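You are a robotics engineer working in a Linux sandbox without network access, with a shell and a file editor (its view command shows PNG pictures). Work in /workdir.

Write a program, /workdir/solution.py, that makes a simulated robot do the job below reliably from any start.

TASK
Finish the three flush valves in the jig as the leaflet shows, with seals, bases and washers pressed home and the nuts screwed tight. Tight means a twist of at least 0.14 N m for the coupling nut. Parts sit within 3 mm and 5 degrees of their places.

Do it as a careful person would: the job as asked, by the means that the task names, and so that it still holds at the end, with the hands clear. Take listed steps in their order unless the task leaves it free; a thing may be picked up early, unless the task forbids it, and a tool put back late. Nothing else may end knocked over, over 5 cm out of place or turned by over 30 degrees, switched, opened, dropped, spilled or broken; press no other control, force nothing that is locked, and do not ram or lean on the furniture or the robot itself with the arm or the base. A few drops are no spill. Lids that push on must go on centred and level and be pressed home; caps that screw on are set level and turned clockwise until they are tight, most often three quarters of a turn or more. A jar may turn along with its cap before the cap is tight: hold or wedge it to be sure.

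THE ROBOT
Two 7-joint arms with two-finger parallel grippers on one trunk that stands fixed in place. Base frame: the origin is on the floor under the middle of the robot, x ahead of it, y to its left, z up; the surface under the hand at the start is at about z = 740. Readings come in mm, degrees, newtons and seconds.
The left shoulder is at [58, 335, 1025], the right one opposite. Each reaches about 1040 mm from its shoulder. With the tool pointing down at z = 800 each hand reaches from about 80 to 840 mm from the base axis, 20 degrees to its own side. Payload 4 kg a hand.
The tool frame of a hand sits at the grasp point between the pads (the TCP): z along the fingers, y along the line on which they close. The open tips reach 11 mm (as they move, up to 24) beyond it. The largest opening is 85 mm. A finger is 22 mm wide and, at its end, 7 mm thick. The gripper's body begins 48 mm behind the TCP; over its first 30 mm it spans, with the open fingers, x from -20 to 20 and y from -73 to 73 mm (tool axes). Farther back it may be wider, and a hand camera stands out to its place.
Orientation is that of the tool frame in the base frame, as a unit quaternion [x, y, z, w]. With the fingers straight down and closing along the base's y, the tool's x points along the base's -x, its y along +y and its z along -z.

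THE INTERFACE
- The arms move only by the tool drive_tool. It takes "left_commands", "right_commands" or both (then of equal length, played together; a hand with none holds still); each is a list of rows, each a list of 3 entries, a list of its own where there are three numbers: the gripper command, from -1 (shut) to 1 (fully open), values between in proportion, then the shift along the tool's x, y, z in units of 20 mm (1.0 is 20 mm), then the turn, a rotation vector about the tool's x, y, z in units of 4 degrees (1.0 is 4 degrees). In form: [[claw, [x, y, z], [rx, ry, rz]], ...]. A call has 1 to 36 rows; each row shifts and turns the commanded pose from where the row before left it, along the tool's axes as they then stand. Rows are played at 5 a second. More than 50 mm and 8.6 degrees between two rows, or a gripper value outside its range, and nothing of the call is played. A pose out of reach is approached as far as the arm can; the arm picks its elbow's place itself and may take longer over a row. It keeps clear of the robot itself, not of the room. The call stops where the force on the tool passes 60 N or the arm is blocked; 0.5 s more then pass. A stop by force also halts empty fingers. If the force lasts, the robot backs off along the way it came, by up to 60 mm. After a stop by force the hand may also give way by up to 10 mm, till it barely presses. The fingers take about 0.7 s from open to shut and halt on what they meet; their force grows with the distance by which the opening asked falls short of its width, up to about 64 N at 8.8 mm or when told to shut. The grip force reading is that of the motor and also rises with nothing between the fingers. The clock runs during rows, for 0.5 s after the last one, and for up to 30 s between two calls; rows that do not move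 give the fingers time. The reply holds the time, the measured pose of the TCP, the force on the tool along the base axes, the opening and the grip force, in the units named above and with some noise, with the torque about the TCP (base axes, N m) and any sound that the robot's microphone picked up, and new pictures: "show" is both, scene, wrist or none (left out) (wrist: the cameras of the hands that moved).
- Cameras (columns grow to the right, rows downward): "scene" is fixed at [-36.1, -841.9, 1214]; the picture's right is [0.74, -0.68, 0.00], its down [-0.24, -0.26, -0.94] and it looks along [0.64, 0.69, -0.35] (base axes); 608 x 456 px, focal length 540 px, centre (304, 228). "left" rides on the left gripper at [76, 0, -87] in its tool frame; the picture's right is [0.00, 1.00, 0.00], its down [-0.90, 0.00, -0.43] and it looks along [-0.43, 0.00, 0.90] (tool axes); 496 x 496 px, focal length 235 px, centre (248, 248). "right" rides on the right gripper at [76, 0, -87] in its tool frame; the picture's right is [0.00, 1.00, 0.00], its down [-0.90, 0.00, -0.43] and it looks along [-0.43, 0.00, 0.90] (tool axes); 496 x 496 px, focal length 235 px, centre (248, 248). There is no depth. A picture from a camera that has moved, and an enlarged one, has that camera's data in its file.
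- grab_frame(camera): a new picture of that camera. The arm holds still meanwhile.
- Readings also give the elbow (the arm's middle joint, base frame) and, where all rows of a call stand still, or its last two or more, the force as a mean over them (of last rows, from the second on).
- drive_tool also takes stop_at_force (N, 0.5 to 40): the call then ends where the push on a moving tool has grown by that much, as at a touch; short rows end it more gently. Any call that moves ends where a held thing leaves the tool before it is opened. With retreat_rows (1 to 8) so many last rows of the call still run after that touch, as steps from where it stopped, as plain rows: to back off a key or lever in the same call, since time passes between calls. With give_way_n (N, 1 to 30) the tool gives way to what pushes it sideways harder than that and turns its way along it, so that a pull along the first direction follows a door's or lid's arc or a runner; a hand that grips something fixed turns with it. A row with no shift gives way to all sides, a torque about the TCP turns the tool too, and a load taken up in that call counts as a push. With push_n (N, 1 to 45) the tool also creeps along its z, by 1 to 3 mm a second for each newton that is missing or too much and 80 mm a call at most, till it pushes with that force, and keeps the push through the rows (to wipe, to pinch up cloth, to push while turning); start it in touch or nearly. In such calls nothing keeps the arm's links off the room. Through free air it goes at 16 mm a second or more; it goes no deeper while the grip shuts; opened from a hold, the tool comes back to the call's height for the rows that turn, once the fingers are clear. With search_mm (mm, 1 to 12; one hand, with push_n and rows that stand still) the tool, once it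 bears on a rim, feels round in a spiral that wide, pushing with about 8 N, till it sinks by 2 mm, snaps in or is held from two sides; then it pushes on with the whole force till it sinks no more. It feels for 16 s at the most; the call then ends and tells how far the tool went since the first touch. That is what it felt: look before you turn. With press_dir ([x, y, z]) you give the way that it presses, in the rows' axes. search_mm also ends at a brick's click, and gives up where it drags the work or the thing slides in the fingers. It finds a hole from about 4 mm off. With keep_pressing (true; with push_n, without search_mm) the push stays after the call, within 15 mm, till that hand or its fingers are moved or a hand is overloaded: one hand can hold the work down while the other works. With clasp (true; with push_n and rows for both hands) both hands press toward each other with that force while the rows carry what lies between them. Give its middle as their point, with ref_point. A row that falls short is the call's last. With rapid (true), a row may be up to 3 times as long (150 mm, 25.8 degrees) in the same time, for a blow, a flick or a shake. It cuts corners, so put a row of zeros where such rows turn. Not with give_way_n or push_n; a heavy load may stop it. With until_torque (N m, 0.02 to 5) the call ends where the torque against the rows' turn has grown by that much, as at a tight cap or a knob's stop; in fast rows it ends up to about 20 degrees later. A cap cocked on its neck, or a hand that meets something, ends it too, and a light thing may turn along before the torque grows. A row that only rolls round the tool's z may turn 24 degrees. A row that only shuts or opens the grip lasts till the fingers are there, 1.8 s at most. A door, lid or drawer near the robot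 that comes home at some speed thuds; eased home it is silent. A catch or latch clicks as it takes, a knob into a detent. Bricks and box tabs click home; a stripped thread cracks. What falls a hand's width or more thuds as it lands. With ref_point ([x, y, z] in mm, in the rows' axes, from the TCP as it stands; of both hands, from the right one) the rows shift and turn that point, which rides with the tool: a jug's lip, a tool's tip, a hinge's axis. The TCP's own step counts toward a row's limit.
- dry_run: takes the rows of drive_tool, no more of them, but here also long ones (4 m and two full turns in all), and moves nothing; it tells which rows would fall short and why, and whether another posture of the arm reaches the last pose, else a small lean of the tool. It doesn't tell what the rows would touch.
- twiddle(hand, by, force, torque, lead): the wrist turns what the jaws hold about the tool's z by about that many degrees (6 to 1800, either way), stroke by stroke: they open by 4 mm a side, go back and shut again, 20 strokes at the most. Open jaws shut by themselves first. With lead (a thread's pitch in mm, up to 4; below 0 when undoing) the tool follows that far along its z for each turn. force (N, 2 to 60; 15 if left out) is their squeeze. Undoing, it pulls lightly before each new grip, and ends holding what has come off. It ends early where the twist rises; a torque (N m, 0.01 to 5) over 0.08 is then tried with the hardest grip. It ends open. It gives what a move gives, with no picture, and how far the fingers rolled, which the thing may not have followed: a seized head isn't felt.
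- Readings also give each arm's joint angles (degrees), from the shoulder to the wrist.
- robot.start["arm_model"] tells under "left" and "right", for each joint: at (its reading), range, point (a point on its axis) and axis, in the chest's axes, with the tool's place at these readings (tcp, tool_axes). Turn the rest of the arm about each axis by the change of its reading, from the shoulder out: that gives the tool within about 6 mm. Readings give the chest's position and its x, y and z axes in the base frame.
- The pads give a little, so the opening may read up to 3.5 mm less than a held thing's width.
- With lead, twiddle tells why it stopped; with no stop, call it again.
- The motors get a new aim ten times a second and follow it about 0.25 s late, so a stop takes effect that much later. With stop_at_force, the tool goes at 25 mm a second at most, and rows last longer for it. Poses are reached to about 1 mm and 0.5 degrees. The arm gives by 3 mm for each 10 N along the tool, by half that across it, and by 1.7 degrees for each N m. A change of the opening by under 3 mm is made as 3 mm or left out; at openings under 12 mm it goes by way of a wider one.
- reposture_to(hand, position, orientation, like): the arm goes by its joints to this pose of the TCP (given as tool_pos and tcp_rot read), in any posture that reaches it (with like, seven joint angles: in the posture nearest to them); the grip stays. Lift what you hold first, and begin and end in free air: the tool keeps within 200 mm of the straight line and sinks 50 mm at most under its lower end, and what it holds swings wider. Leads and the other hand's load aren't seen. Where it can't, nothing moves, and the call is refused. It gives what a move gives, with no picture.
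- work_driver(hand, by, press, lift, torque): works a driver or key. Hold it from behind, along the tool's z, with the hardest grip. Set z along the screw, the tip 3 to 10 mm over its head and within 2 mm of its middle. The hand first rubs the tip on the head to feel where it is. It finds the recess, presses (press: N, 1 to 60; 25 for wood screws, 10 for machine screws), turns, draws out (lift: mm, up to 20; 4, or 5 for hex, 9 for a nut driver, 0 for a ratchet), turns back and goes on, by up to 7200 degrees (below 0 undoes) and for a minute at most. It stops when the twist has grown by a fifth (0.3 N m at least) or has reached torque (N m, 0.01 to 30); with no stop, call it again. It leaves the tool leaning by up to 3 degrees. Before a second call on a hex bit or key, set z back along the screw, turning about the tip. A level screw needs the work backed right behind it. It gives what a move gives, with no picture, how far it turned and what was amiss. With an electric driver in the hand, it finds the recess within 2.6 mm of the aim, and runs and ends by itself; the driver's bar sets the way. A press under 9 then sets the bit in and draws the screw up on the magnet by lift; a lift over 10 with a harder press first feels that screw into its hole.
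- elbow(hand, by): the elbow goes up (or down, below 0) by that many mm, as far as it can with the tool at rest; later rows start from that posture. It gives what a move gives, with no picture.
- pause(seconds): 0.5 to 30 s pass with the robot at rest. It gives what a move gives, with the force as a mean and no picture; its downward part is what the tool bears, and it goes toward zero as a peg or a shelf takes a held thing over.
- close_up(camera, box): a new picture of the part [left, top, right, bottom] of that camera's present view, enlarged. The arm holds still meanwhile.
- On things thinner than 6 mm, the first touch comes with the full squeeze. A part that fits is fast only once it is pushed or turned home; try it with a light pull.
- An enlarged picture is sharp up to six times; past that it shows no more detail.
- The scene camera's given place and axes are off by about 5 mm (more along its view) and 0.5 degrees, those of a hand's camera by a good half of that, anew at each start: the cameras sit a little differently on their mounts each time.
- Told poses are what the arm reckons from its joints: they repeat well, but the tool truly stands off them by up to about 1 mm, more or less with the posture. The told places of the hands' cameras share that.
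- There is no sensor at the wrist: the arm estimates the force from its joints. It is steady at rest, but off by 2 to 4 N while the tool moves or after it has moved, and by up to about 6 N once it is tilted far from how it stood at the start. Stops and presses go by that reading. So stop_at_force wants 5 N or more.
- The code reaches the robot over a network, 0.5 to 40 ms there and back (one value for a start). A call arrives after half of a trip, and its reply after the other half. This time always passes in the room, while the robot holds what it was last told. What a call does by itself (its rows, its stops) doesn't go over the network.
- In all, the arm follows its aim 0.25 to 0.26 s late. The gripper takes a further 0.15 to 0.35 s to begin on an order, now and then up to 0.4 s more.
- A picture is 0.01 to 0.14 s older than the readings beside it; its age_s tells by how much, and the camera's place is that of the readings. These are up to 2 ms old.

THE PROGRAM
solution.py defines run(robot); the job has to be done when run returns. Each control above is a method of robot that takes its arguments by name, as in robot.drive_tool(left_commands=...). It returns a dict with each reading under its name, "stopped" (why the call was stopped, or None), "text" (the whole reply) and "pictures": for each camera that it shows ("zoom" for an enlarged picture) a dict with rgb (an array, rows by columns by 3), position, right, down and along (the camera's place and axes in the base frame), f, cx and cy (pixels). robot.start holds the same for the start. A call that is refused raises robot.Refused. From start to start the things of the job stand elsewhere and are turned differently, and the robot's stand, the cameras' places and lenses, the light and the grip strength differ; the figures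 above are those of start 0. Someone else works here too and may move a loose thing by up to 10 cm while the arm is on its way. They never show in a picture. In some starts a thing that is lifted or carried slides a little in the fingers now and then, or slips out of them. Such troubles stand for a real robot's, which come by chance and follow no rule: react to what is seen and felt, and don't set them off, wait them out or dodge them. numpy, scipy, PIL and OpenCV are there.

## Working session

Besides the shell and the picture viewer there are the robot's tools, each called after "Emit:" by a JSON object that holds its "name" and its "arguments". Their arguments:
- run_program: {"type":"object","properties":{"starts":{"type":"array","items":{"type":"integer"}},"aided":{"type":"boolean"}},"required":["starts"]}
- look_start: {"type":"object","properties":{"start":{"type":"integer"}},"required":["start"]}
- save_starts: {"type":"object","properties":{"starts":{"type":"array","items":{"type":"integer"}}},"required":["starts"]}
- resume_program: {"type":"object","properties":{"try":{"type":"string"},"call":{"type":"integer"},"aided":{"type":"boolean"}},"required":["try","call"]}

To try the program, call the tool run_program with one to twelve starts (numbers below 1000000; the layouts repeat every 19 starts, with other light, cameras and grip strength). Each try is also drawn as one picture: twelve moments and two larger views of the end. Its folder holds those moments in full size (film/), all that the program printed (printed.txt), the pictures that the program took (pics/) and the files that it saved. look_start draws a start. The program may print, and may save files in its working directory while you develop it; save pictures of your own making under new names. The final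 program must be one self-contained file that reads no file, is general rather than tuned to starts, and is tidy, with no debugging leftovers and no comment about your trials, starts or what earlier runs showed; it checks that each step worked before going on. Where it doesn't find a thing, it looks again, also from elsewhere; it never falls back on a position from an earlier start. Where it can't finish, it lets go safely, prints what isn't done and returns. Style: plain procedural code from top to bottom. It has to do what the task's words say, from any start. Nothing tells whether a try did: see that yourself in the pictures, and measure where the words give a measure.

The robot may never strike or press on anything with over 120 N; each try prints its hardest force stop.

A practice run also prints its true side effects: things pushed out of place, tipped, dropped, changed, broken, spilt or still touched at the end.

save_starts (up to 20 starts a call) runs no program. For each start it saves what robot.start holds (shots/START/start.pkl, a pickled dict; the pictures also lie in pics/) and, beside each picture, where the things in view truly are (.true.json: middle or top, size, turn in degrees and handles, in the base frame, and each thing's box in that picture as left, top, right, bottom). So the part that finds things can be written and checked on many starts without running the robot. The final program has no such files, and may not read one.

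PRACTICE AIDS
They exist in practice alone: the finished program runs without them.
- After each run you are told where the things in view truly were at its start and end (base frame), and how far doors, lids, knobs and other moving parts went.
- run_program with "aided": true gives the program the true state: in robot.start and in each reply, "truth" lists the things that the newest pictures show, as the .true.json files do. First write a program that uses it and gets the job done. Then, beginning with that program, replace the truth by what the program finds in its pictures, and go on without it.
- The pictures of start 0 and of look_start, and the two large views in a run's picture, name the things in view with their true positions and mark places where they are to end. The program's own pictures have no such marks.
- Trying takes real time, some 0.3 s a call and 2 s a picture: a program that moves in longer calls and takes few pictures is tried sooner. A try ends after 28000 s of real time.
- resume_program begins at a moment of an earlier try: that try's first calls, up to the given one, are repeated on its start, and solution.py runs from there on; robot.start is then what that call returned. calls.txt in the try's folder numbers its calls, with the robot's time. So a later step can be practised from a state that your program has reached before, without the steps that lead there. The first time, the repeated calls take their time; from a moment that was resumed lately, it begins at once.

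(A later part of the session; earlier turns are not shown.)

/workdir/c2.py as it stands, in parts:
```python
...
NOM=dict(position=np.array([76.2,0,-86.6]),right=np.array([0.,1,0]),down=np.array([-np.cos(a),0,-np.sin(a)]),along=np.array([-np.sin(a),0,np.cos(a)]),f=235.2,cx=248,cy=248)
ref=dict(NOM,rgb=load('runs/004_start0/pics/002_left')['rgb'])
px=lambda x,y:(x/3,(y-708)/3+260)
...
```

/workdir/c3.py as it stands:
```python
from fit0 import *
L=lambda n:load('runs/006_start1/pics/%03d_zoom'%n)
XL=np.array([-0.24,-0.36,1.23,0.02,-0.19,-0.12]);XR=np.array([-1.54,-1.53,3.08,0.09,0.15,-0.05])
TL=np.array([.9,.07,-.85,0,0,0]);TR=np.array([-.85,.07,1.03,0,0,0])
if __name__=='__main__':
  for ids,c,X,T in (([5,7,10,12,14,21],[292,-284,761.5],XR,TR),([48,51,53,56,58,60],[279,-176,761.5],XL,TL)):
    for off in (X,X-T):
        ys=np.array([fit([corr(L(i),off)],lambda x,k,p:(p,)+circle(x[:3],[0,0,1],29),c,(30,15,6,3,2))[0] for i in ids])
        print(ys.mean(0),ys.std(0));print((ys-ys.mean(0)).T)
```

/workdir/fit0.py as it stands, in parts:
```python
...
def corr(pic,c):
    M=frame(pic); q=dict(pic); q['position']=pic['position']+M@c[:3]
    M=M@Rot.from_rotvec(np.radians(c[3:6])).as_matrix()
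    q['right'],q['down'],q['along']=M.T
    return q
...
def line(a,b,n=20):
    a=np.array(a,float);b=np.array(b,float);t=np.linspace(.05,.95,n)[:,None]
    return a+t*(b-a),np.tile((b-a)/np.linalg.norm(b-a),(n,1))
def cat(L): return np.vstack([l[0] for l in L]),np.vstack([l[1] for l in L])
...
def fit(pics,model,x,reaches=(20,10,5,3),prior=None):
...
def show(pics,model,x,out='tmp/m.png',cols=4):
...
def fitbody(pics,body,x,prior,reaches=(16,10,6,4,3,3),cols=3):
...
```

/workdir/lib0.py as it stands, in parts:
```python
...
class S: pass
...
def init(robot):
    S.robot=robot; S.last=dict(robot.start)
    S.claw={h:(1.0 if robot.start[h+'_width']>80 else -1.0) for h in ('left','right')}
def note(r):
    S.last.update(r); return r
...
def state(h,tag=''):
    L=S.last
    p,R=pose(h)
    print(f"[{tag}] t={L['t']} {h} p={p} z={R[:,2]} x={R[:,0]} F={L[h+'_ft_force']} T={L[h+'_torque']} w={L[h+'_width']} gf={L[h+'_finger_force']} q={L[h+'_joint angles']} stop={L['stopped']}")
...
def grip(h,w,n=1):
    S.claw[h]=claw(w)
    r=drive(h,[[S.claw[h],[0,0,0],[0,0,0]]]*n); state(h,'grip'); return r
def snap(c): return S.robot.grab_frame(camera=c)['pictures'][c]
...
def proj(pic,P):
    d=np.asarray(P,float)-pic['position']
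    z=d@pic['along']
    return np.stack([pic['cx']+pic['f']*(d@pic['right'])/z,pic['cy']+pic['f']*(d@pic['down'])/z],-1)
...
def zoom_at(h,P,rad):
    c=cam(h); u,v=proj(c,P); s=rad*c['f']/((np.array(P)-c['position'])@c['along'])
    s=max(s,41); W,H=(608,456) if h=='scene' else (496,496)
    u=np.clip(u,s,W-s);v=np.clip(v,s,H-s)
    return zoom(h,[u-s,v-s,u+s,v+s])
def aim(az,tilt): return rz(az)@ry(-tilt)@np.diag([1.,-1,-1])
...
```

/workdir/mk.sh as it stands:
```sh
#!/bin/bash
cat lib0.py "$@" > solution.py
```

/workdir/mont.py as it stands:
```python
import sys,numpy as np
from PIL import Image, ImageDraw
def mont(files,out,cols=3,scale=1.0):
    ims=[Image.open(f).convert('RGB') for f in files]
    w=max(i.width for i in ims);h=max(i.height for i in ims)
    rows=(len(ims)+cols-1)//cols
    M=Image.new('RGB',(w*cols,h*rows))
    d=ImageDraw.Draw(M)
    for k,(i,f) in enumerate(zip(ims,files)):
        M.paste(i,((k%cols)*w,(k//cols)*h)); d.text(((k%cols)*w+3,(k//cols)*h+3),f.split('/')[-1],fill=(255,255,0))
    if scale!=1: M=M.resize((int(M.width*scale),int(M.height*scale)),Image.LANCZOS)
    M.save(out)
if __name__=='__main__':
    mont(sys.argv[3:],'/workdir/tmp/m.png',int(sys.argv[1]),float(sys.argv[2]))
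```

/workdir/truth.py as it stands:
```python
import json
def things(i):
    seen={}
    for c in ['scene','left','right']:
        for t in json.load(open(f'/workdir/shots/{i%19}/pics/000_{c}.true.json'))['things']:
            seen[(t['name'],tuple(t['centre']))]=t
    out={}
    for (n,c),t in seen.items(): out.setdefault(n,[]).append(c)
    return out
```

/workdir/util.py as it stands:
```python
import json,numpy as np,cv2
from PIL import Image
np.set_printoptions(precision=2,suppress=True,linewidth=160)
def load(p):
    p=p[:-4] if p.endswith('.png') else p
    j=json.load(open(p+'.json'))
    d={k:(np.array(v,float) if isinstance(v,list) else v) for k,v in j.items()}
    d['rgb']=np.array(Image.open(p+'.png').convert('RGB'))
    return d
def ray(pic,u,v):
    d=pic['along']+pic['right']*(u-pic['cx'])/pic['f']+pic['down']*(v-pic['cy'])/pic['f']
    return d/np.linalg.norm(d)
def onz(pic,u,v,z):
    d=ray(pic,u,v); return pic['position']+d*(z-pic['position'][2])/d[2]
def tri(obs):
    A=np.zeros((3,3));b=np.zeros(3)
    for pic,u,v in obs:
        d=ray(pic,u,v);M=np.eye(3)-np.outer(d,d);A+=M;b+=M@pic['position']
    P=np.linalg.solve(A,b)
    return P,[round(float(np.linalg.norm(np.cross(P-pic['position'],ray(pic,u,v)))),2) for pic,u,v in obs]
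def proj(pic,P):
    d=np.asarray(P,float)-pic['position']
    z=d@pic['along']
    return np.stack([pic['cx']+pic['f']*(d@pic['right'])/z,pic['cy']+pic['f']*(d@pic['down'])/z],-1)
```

View /workdir/tmp/m.png

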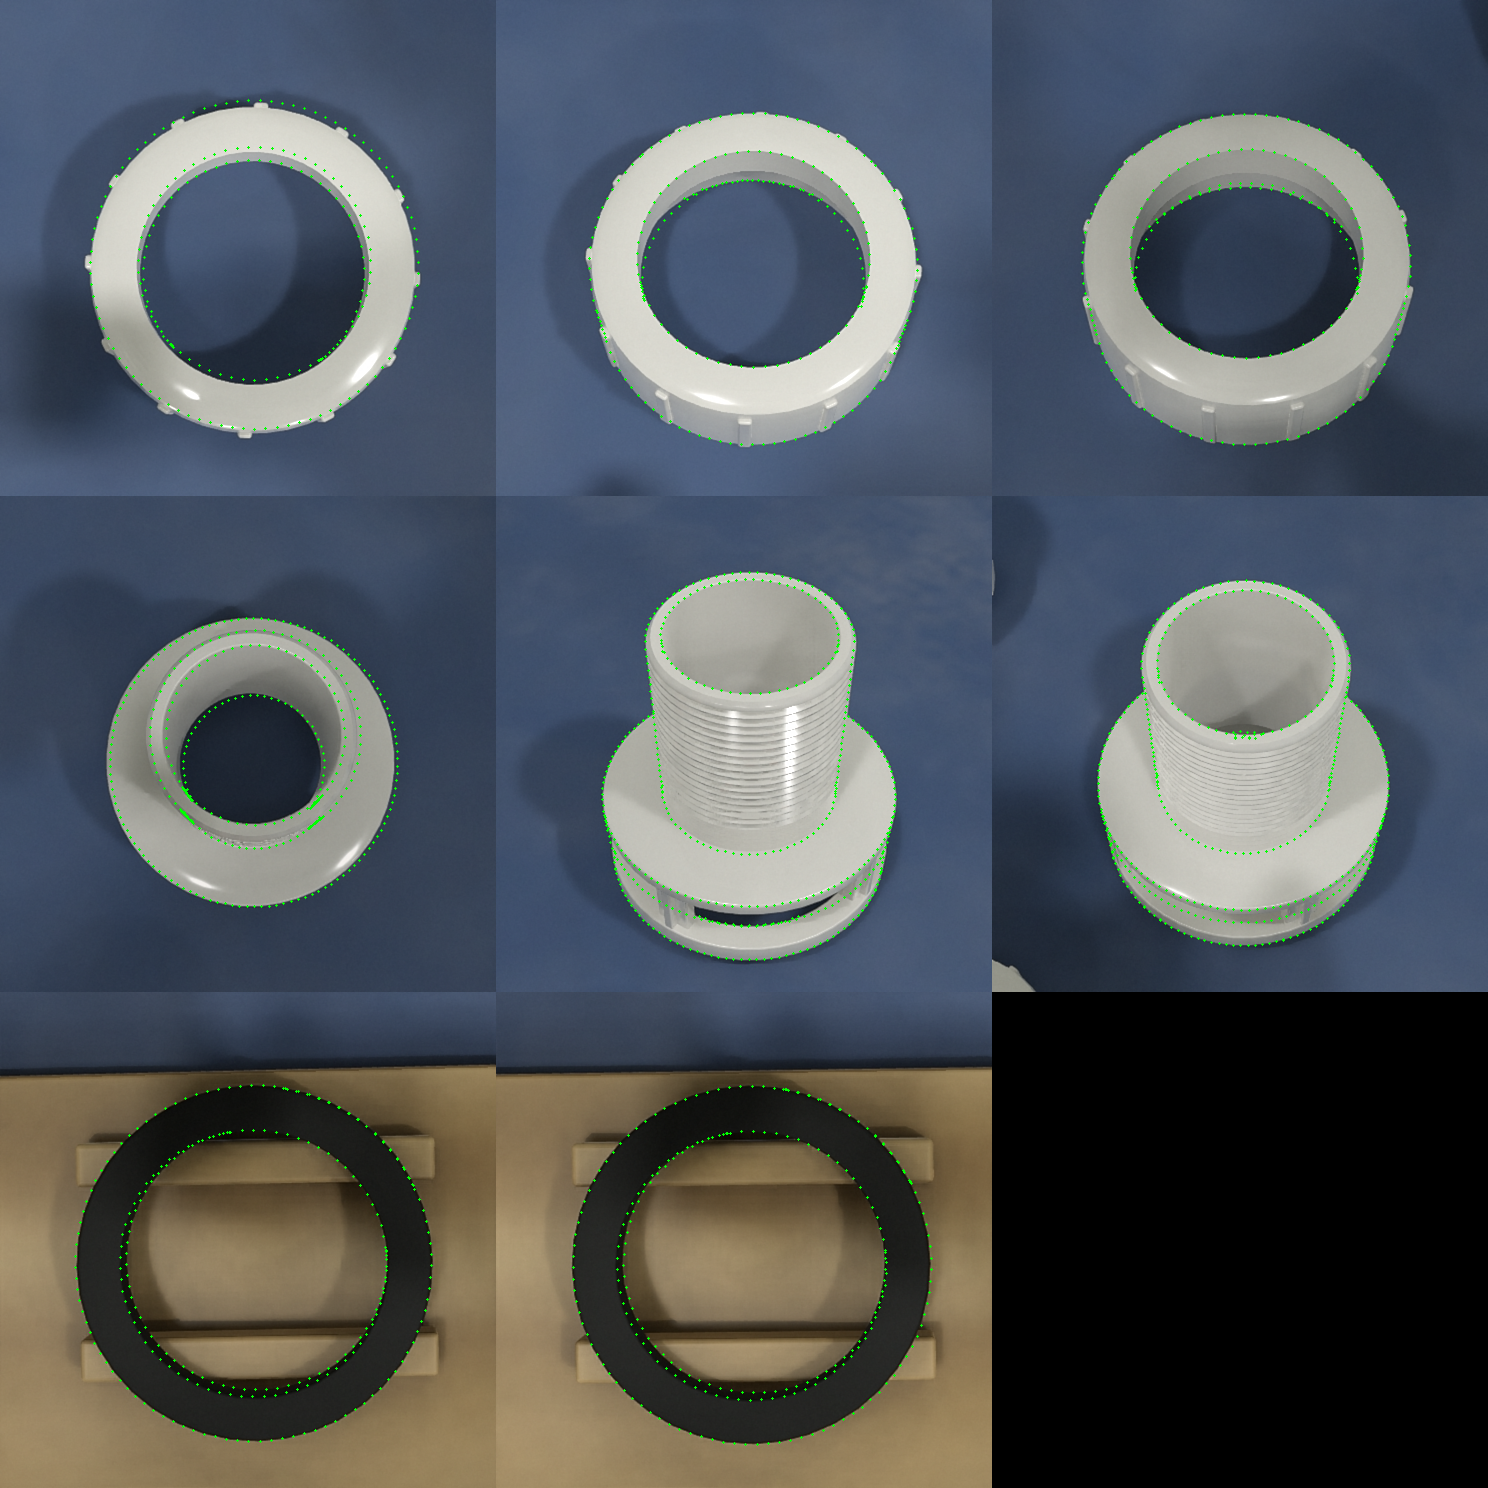

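```bash
cd /workdir; cat > c5.py <<'E'
from c3 import *
Lf=lambda *ids:[corr(L(i),XL) for i in ids]
def valve(x):
    yaw,el=np.radians(x[3:5]);a=[np.cos(yaw)*np.cos(el),np.sin(yaw)*np.cos(el),np.sin(el)]
    rc,hc,rb,hs,r1,h1,r2,h2,rn,hn,h3,rs,hk,rk,he,rp,hp,rq,hq=x[5:]
    return [(0,he),(rk,he),(rk,hk),(rs,hk),(rs,hn),(rn,hn),(rn,h3),(r2,h2),(r1,h1),(rb,hs),(rb,hc),(rc,hc),(rc,59),(34,59),(34,52),(rp,52),(rp,hp),(rq,hp),(rq,hq),(0,hq)],x[:3],a
x=[473,263,776,5,3.6, 39,45,35,-38,33,-48,26,-55,17,-59,-56,12,-135,14.5,-167,10,76,6,83]
x=fitbody(Lf(74,79),valve,x,[3,3,3,2,2]+[.1]*19)
print(x)
x=fitbody(Lf(75,76,77,80,81,82,85,86,87),valve,x,[3,3,3,2,2]+[2]*19,reaches=(30,20,14,10,6,4,3,3),cols=3)
print(x);print(np.array(valve(x)[0]).tolist().__repr__()[:0])
im=Image.open('tmp/m.png').crop((0,0,1488,992));im.save('tmp/m.png')
E
python3 c5.py
```

```text
res 0.310945448353171
[ 473.46  264.21  774.88    3.04    3.78   38.77   45.36   34.27  -37.95   31.98  -47.97   25.83  -55.02   15.38  -59.76  -59.96   12.11 -130.62   14.38
 -159.29    9.95   75.81    5.26   79.97]
res 0.0
[ 473.07  264.02  775.33    2.99    3.53   38.79   45.98   34.18  -20.62   33.09  -45.2    27.67  -53.48   15.13  -59.76  -59.85   12.04 -130.05   14.28
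 -158.87   10.03   75.85    5.81   79.9 ]
```

View /workdir/tmp/m.png

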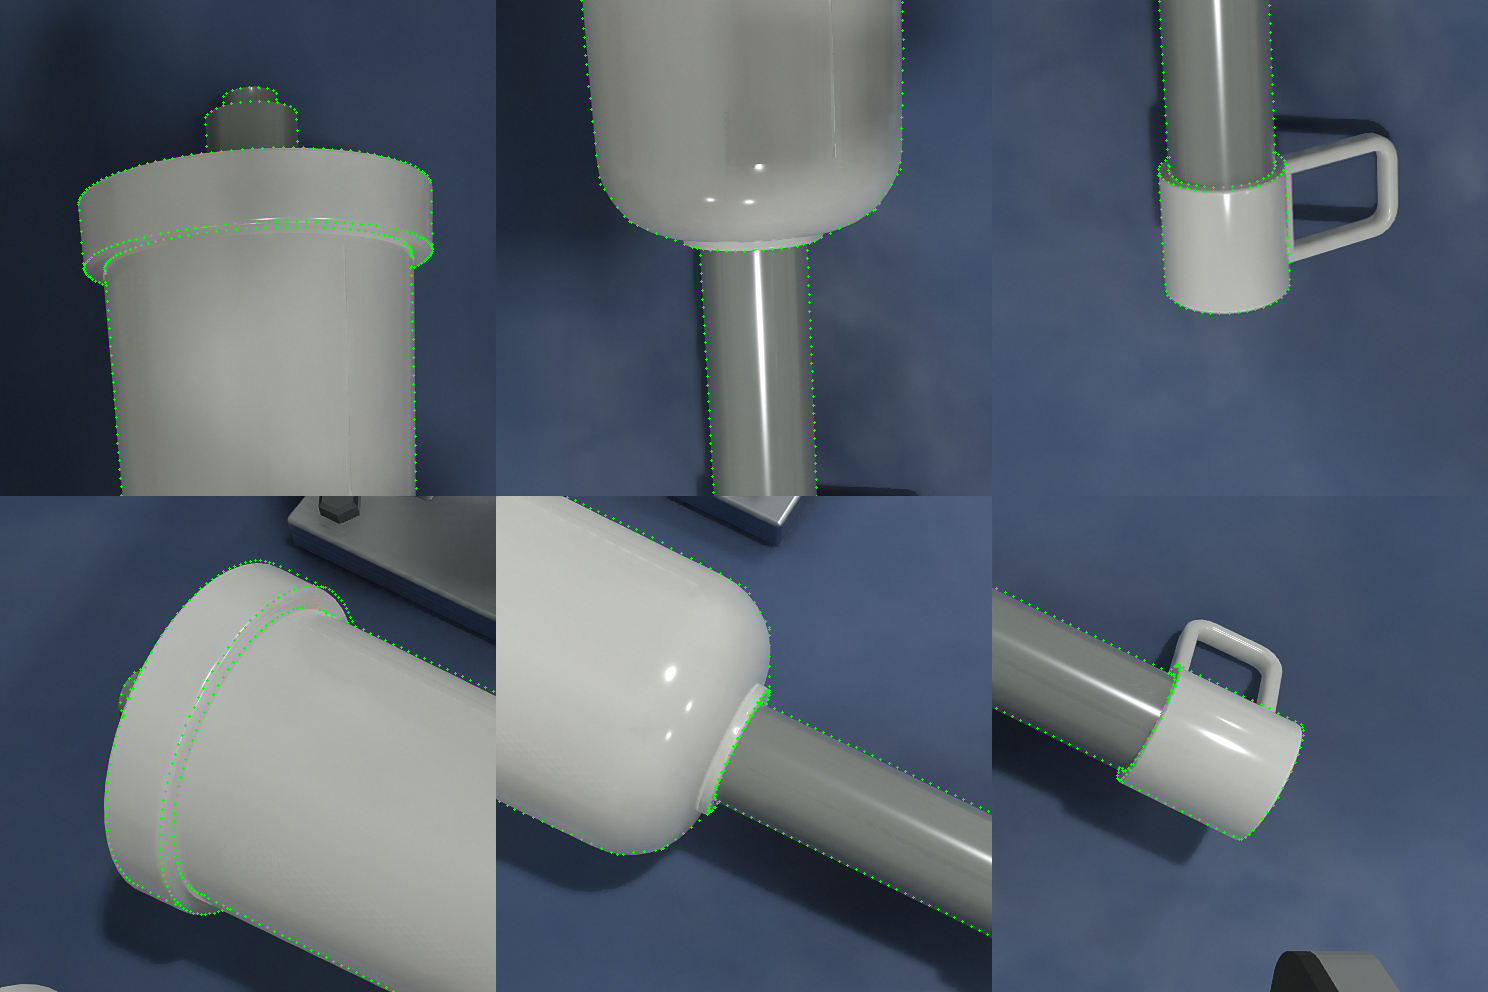

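```bash
cd /workdir; cat > c6.py <<'E'
from c3 import *
Lf=lambda *ids:[corr(L(i),XL) for i in ids]
a,b=Lf(77,82)
c=np.array([473.07,264.02,775.33]);yaw,el=np.radians([2.99,3.53]);ax=np.array([np.cos(yaw)*np.cos(el),np.sin(yaw)*np.cos(el),np.sin(el)])
s=np.array([np.sin(yaw),-np.cos(yaw),0]);up=np.cross(s,ax)
for o in ([(a,393,143),(b,208,128)],[(a,393,217),(b,281,165)]):
    P,e=tri(o);d=P-c;print(d@ax,d@s,d@up,e)
def jig(x,k,p):
    X,Y,zt,pitch,ro,zb,rh,zh,xf,w,zp,xw,ww,zw,xb=x
    o=[];e=p['position']
    for j in (-1,0,1):
        c=np.array([X,Y+j*pitch,0])
        t=np.radians(np.linspace(-130,130,40))[:,None];U=np.c_[np.cos(t),np.sin(t),0*t];T=np.c_[-np.sin(t),np.cos(t),0*t]
        o.append((c+ro*U+[0,0,zt],T))
        if j==0: o.append((c+rh*U[8:-8]+[0,0,zb],T[8:-8]))
        if j==0:
          for sg in (1,-1):
            q=c+ro*np.array([-.7071,sg*.7071,0]);o.append(line(q+[0,0,zh],q+[0,0,zt],10))
    o.append(line([X+xf,Y-w,zp],[X+xf,Y+w,zp]))
    for sg in (1,-1):
        o.append(line([X+xf,Y+sg*w,zp],[X-20,Y+sg*w,zp],10))
        o.append(line([X+xw,Y+sg*ww,zw],[X+xb,Y+sg*ww,zw],5))
    o.append(line([X+xw,Y-ww,zw],[X+xw,Y+ww,zw]));o.append(line([X+xb,Y-ww,zw],[X+xb,Y+ww,zw]))
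    return (p,)+cat(o)
pics=Lf(64,67,70,65,68,71)
x,r=fit(pics,jig,[500,32,900,95,44,848,18,848,-59,158,748,44,135,895,56],(14,10,8,6,4,3,2),prior=np.ones(15)*3);print(x)
show(pics,jig,x,cols=3)
E
python3 c6.py
```

```text
-134.62313667820098 39.558235963363295 -21.383151174424263 [0.36, 0.36]
-154.258750673073 39.399522682480004 -22.223757860420907 [0.54, 0.54]
[500.23  30.72 893.53 105.27  43.38 842.79  17.57 848.   -59.69 158.22 747.4   43.77 134.94 893.1   55.46]
```

View /workdir/tmp/m.png

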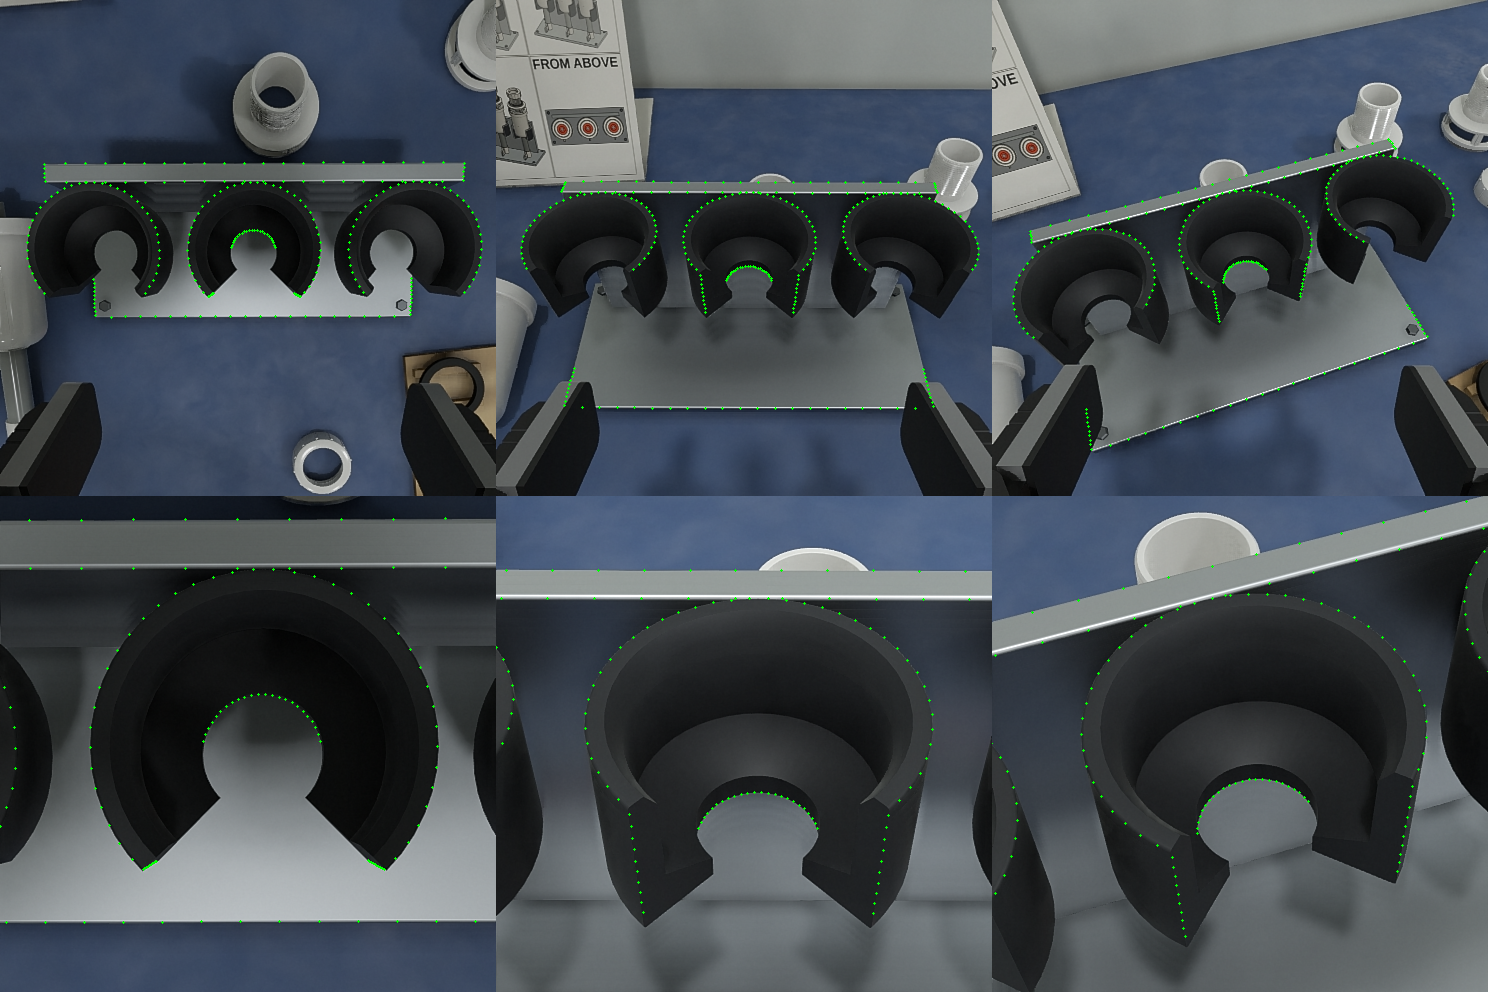

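```bash
cd /workdir; python3 - <<'E'
from fit0 import *
from truth import things
a=corr(load('runs/004_start0/pics/002_left'),np.array([4.35,0.38,-1.25,0,-.08,0]));s=load('shots/0/pics/000_scene')
b1,b2=onz(a,152,113,742),onz(a,389,121,742);print(b1,b2,np.linalg.norm(b1-b2))
print(tri([(a,168,272),(s,303,107)]),tri([(a,359,270),(s,218,94)]))
ims=[]
for i in range(19):
    v=min(things(i)['unsealed flush valve'],key=lambda c:c[1]);p=load(f'shots/{i}/pics/000_left')
    g=np.mgrid[400:0:-2,400:-400:-2].astype(float)
    P=np.stack([g[0]+v[0]-50,g[1]+v[1],0*g[0]+742],-1);q=proj(p,P).astype(np.float32)
    im=cv2.remap(p['rgb'],q[...,0],q[...,1],1)
    for x in (100,150,200): cv2.line(im,(0,(350-x)//2),(400,(350-x)//2),(255,0,0),1)
    cv2.putText(im,str(i),(5,20),0,.7,(255,255,0),2);ims.append(im)
ims.append(ims[0]*0)
Image.fromarray(np.vstack([np.hstack(ims[j:j+4]) for j in range(0,20,4)])).save('tmp/m.png')
E
cat > e4.py <<'E'
def quat(R): return Rot.from_matrix(R).as_quat().tolist()
def run(robot):
    init(robot)
    r=note(robot.reposture_to(hand='left',position=[520,150,1100],orientation=quat(aim(0,0)),like=[0,30,-30,70,20,80,-30]));state('left');print(r['text'])
    r=note(robot.reposture_to(hand='right',position=[520,-150,1250],orientation=quat(aim(90,80)),like=[-60,50,-50,90,0,0,0]));state('right')
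    snap('right');zoom_at('right',[540,150,1230],170)
    r=note(robot.reposture_to(hand='left',position=[520,150,1100],orientation=quat(aim(-90,0))));state('left')
    zoom_at('right',[520,150,1230],170)
    for i in range(3): note(robot.pause(seconds=.5));state('left')
    for d in (0,0,.3,.3,.3,.3,-.3,-.3,-.3,1,1,-2,0):
        note(robot.drive_tool(left_commands=[[1,[d/20,0,0],[0,0,0]]]));print(d,S.last['t'],S.last['left_tool_pos'],S.last['left_ft_force'],S.last['left_torque'])
    grip('left',58);zoom_at('right',[520,150,1150],100)
    grip('left',0);zoom_at('right',[520,150,1150],100)
    print(robot.dry_run(left_commands=[[1,[30,0,0],[0,0,0]]]))
E
./mk.sh e4.py
```

```text
[807.28 235.61 742.  ] [828.44 655.96 742.  ] 420.8823371459331
(array([ 949.17,  230.44, 1011.28]), [4.0, 4.0]) (array([ 960.65,  644.22, 1007.54]), [6.14, 6.14])
```

View /workdir/tmp/m.png

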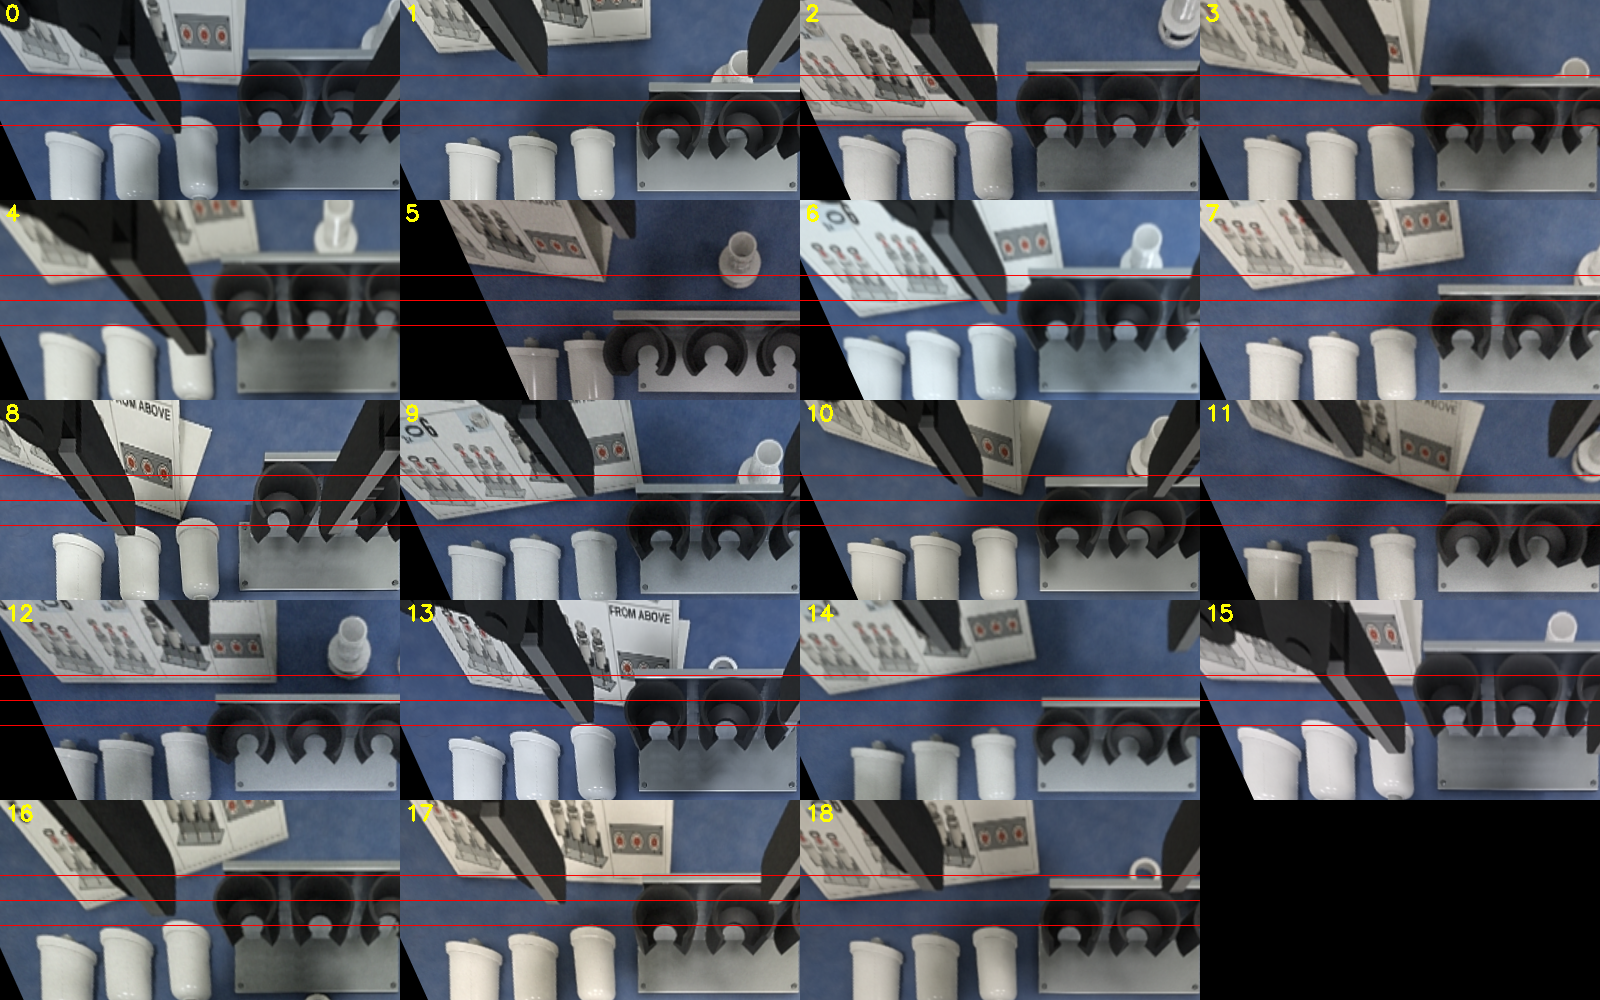

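Emit:
{"name": "run_program", "arguments": {"starts": [1]}}

```text
start 1: the program ran to its end; ended at 33 s after 27 calls; force stops 0; side effects: none; picture: runs/008_start1/film.png
truly, at the start (base frame, mm): unsealed flush valve middle [449.0, 485.0, 776.0], turned -91.0 degrees; unsealed flush valve middle [461.0, 374.0, 776.0], turned -88.0 degrees; unsealed flush valve middle [473.0, 263.0, 776.0], turned -85.0 degrees; orange seal middle [279.0, -176.0, 761.0], turned -83.0 degrees; valve base middle [634.0, 9.0, 782.0], turned -26.0 degrees; rubber washer middle [369.0, -166.0, 759.0], turned -83.0 degrees; coupling nut middle [289.0, -40.0, 750.0], turned 162.0 degrees; orange seal middle [292.0, -284.0, 761.0], turned -83.0 degrees; valve base middle [682.0, -338.0, 782.0], turned 102.0 degrees; rubber washer middle [381.0, -273.0, 759.0], turned -83.0 degrees; coupling nut middle [579.0, -310.0, 750.0], turned -123.0 degrees; orange seal middle [304.0, -391.0, 761.0], turned -83.0 degrees; valve base middle [694.0, -191.0, 782.0], turned 158.0 degrees; rubber washer middle [394.0, -381.0, 759.0], turned -83.0 degrees; coupling nut middle [498.0, -433.0, 750.0], turned -76.0 degrees; unsealed valve stem middle [461.0, 262.0, 775.0], slid to -0.0 (shut 0.0, open -32.0)
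truly, at the end (base frame, mm): unsealed flush valve middle [449.0, 485.0, 776.0], turned -91.0 degrees; unsealed flush valve middle [461.0, 374.0, 776.0], turned -88.0 degrees; unsealed flush valve middle [473.0, 263.0, 776.0], turned -85.0 degrees; orange seal middle [279.0, -176.0, 761.0], turned -83.0 degrees; valve base middle [634.0, 9.0, 782.0], turned -26.0 degrees; rubber washer middle [369.0, -166.0, 759.0], turned -83.0 degrees; coupling nut middle [289.0, -40.0, 750.0], turned 162.0 degrees; valve base middle [682.0, -338.0, 782.0], turned 102.0 degrees; rubber washer middle [381.0, -273.0, 759.0], turned -83.0 degrees; coupling nut middle [579.0, -310.0, 750.0], turned -123.0 degrees; orange seal middle [304.0, -391.0, 761.0], turned -83.0 degrees; valve base middle [694.0, -191.0, 782.0], turned 158.0 degrees; rubber washer middle [394.0, -381.0, 759.0], turned -83.0 degrees; coupling nut middle [498.0, -433.0, 750.0], turned -76.0 degrees; unsealed valve stem middle [461.0, 262.0, 775.0], slid to -0.0 (shut 0.0, open -32.0); unsealed valve stem middle [449.0, 374.0, 775.0], slid to -0.0 (shut 0.0, open -32.0)
truly, parts that move: unsealed valve stem slides from 0 (shut) to -32 (open) mm: -0 at the start, -0 to -0 on the way, -0 at the end
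50.4 1099.6] z=[ 0. -0. -1.] x=[ 0. -1.  0.] F=[0.0, -0.5, -0.4] T=[-0.02, 0.24, 0.1] w=85.1 gf=0.1 q=[2.5, 28.9, -34.8, 63.2, 16.0, 92.2, 56.7] stop=None
[] t=19.5 left p=[ 520.1  150.3 1099.7] z=[ 0.  0. -1.] x=[ 0. -1.  0.] F=[-0.1, -0.5, -0.4] T=[-0.03, 0.25, 0.09] w=85.1 gf=0.0 q=[2.5, 28.9, -34.7, 63.2, 16.0, 92.2, 56.7] stop=None
[] t=20.5 left p=[ 520.1  150.4 1099.7] z=[ 0.  0. -1.] x=[ 0. -1.  0.] F=[0.0, -0.5, -0.4] T=[-0.02, 0.24, 0.09] w=85.1 gf=0.0 q=[2.5, 28.9, -34.7, 63.2, 16.0, 92.2, 56.7] stop=None
[] t=21.5 left p=[ 520.1  150.3 1099.7] z=[ 0.  0. -1.] x=[ 0. -1.  0.] F=[-0.1, -0.5, -0.4] T=[-0.03, 0.23, 0.1] w=85.1 gf=0.1 q=[2.5, 28.9, -34.7, 63.2, 16.0, 92.2, 56.7] stop=None
0 22.2 [520.1, 150.3, 1099.7] [-0.1, -0.5, -0.5] [-0.02, 0.24, 0.11]
0 22.9 [520.1, 150.3, 1099.7] [-0.1, -0.5, -0.4] [-0.02, 0.23, 0.11]
0.3 23.6 [520.1, 150.3, 1099.7] [0.0, -0.5, -0.5] [-0.03, 0.23, 0.09]
0.3 24.3 [519.6, 149.4, 1099.6] [-1.1, -1.7, -0.9] [0.15, 0.1, 0.1]
0.3 25.0 [519.6, 149.5, 1099.7] [-1.1, -1.8, -0.9] [0.18, 0.09, 0.08]
0.3 25.7 [520.5, 148.9, 1099.5] [-0.8, -0.7, -1.1] [0.02, 0.14, 0.07]
-0.3 26.4 [520.5, 148.9, 1099.6] [-0.8, -0.7, -1.1] [0.02, 0.13, 0.06]
-0.3 27.1 [520.1, 149.0, 1099.4] [-0.3, -1.9, -0.1] [0.2, 0.23, 0.07]
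-0.3 27.8 [519.5, 149.4, 1099.8] [-0.8, -1.0, -1.2] [0.06, 0.12, 0.05]
1 28.5 [520.4, 148.9, 1099.7] [0.1, -1.2, -0.1] [0.12, 0.22, 0.01]
1 29.2 [520.0, 148.0, 1099.4] [0.4, -1.6, 0.3] [0.16, 0.26, 0.0]
-2 29.9 [519.5, 149.2, 1099.8] [2.6, -2.2, 0.3] [0.21, 0.55, 0.03]
0 30.6 [519.5, 149.2, 1099.8] [2.6, -2.3, 0.4] [0.21, 0.56, 0.05]
   >> left joints allow a turn about the tool's z of: [150.0, -250.0]
[grip] t=31.7 left p=[ 520.   150.2 1099.6] z=[ 0.  0. -1.] x=[ 0. -1.  0.] F=[0.0, -3.5, -1.7] T=[0.34, 0.17, 0.04] w=58.4 gf=0.0 q=[2.6, 28.9, -34.7, 63.3, 16.0, 92.2, 56.7] stop=None
   >> left joints allow a turn about the tool's z of: [150.0, -250.0]
[grip] t=33.4 left p=[ 520.   150.2 1099.6] z=[ 0.  0. -1.] x=[ 0. -1.  0.] F=[0.0, -3.5, -1.7] T=[0.34, 0.17, 0.04] w=0.0 gf=38.9 q=[2.6, 28.9, -34.7, 63.3, 16.0, 92.2, 56.7] stop=None
{'stopped': None, 'text': 'left hand would fall short: row 1 (row 1: joint 6 at its end (1 is at the shoulder); short by 357.0 mm and 0.0 degrees; no clear posture reaches the last pose from here)', 'left hand would fall short': 'row 1 (row 1: joint 6 at its end (1 is at the shoulder); short by 357.0 mm and 0.0 degrees; no clear posture reaches the last pose from here)', 'pictures': {}}
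```

```bash
cd /workdir; head -30 runs/008_start1/printed.txt | cut -c1-220 | grep -v -e right_ -e chest; python3 mont.py 4 1 $(ls runs/008_start1/pics/*zoom.png)
```

```text
[] t=9.6 left p=[ 520.1  149.9 1099.7] z=[ 0. -0. -1.] x=[1. 0. 0.] F=[-1.4, -3.1, 1.2] T=[0.35, -0.09, -0.04] w=85.1 gf=0.1 q=[10.6, 26.6, -18.8, 63.5, 8.1, 91.1, -27.4] stop=None
t: 9.6
left_tool_pos: [520.1, 149.9, 1099.7]
left_tcp_rot: [1.0, 0.0, 0.0, 0.002]
left_ft_force: [-1.4, -3.1, 1.2]
left_torque: [0.35, -0.09, -0.04]
left_width: 85.1
left_finger_force: 0.1
left_joint angles: [10.6, 26.6, -18.8, 63.5, 8.1, 91.1, -27.4]
left_elbow: [243.9, 301.2, 1402.0]
[] t=13.5 right p=[ 520.1 -150.4 1250.2] z=[-0.    0.99 -0.17] x=[-0.    0.17  0.99] F=[0.7, 0.4, 1.1] T=[0.07, -0.63, 0.08] w=85.1 gf=0.0 q=[-51.7, 42.1, -69.3, 82.1, -42.8, 71.7, 94.8] stop=None
[] t=18.5 left p=[ 520.1  150.4 1099.6] z=[ 0. -0. -1.] x=[ 0. -1.  0.] F=[0.0, -0.5, -0.4] T=[-0.02, 0.24, 0.1] w=85.1 gf=0.1 q=[2.5, 28.9, -34.8, 63.2, 16.0, 92.2, 56.7] stop=None
[] t=19.5 left p=[ 520.1  150.3 1099.7] z=[ 0.  0. -1.] x=[ 0. -1.  0.] F=[-0.1, -0.5, -0.4] T=[-0.03, 0.25, 0.09] w=85.1 gf=0.0 q=[2.5, 28.9, -34.7, 63.2, 16.0, 92.2, 56.7] stop=None
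[] t=20.5 left p=[ 520.1  150.4 1099.7] z=[ 0.  0. -1.] x=[ 0. -1.  0.] F=[0.0, -0.5, -0.4] T=[-0.02, 0.24, 0.09] w=85.1 gf=0.0 q=[2.5, 28.9, -34.7, 63.2, 16.0, 92.2, 56.7] stop=None
[] t=21.5 left p=[ 520.1  150.3 1099.7] z=[ 0.  0. -1.] x=[ 0. -1.  0.] F=[-0.1, -0.5, -0.4] T=[-0.03, 0.23, 0.1] w=85.1 gf=0.1 q=[2.5, 28.9, -34.7, 63.2, 16.0, 92.2, 56.7] stop=None
0 22.2 [520.1, 150.3, 1099.7] [-0.1, -0.5, -0.5] [-0.02, 0.24, 0.11]
0 22.9 [520.1, 150.3, 1099.7] [-0.1, -0.5, -0.4] [-0.02, 0.23, 0.11]
0.3 23.6 [520.1, 150.3, 1099.7] [0.0, -0.5, -0.5] [-0.03, 0.23, 0.09]
0.3 24.3 [519.6, 149.4, 1099.6] [-1.1, -1.7, -0.9] [0.15, 0.1, 0.1]
0.3 25.0 [519.6, 149.5, 1099.7] [-1.1, -1.8, -0.9] [0.18, 0.09, 0.08]
```

View /workdir/tmp/m.png

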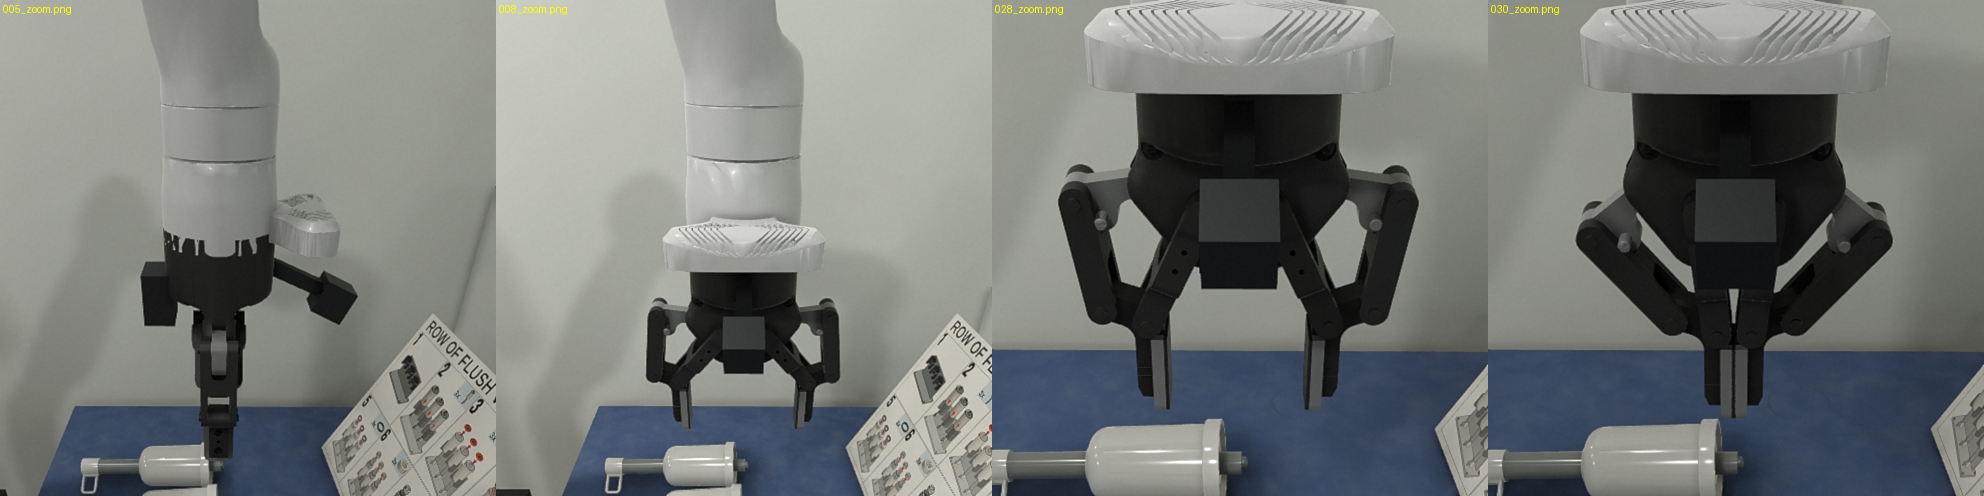

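```bash
cd /workdir; python3 - <<'E'
from fit0 import *
XR=np.array([-1.54,-1.53,3.08,0.09,0.15,-0.05])
L=lambda n:corr(load('runs/008_start1/pics/%03d_zoom'%n),XR)
def ony(p,u,v,y):
    d=ray(p,u,v);return p['position']+d*(y-p['position'][1])/d[1]-[520,150,1099.7]
a,b,c,d=L(5),L(8),L(28),L(30)
for n,u,v,y in [('camtip',358,294,137),('camlow',340,324,137),('camin',307,300,137),('camtop',325,272,137),('vm out',339,250,103),('vm low',335,258,103),('vm top',320,197,150),('box',141,265,135),('box',145,325,135),('box',170,325,135),('body',165,250,150),('body',273,250,150),('bodylow',180,308,150),('bodylow',268,303,150),('link',194,325,120),('link',245,325,120),('link',200,420,110),('link',238,420,110),('tip',207,458,105),('tip',232,458,105),('wrist',160,100,150),('wrist',280,70,150),('wrist',145,5,150)]:
    print(n,ony(a,u,v,y))
for n,p,u,v,y in [('open knuckle',b,344,310,140),('open foll',b,342,378,140),('open fing',b,317,420,143),('open tip',b,308,428,139),('vm',b,329,250,75),('58 knuckle',c,427,205,137),('58 foll',c,398,312,137),('58 fing',c,347,392,143),('58 tip',c,328,409,139),('0 knuckle',d,405,235,137),('0 foll',d,320,325,137),('0 tip',d,258,417,139),('0 fing',d,276,400,143)]:
    print(n,ony(p,u,v,y))
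E
```

```text
camtip [ 95.05 -13.   105.73]
camlow [ 85.61 -13.    83.61]
camin [ 60.36 -13.   101.29]
camtop [ 70.54 -13.   120.91]
vm out [ 70.52 -47.   145.41]
vm low [ 68.75 -47.   140.68]
vm top [ 64.18   0.   165.26]
box [-52.46 -15.   125.77]
box [-53.08 -15.    83.17]
box [-35.34 -15.    83.24]
body [-37.5    0.   131.25]
body [ 35.98   0.   131.54]
bodylow [-28.91   0.    89.86]
bodylow [34.69  0.   93.9 ]
link [-17.57 -30.    89.91]
link [ 17.08 -30.    90.05]
link [-14.42 -40.    19.  ]
link [ 13.72 -40.    19.12]
tip [ -9.45 -45.   -12.7 ]
tip [  9.73 -45.   -12.62]
wrist [-35.64   0.   217.94]
wrist [ 33.76   0.   232.75]
wrist [-41.09   0.   261.47]
open knuckle [ 67.47 -10.    92.56]
open foll [ 71.87 -10.    37.76]
open fing [56.24 -7.   -3.01]
open tip [ 48.9 -11.   -8.2]
vm [ 43.27 -75.   153.21]
58 knuckle [ 66.85 -13.    78.47]
58 foll [ 60.09 -13.    32.18]
58 fing [ 42.69  -7.   -11.07]
58 tip [ 34.56 -11.   -17.25]
0 knuckle [ 59.74 -13.    66.05]
0 foll [ 29.04 -13.    25.93]
0 tip [  4.44 -11.   -21.7 ]
0 fing [ 12.2   -7.   -15.47]
```

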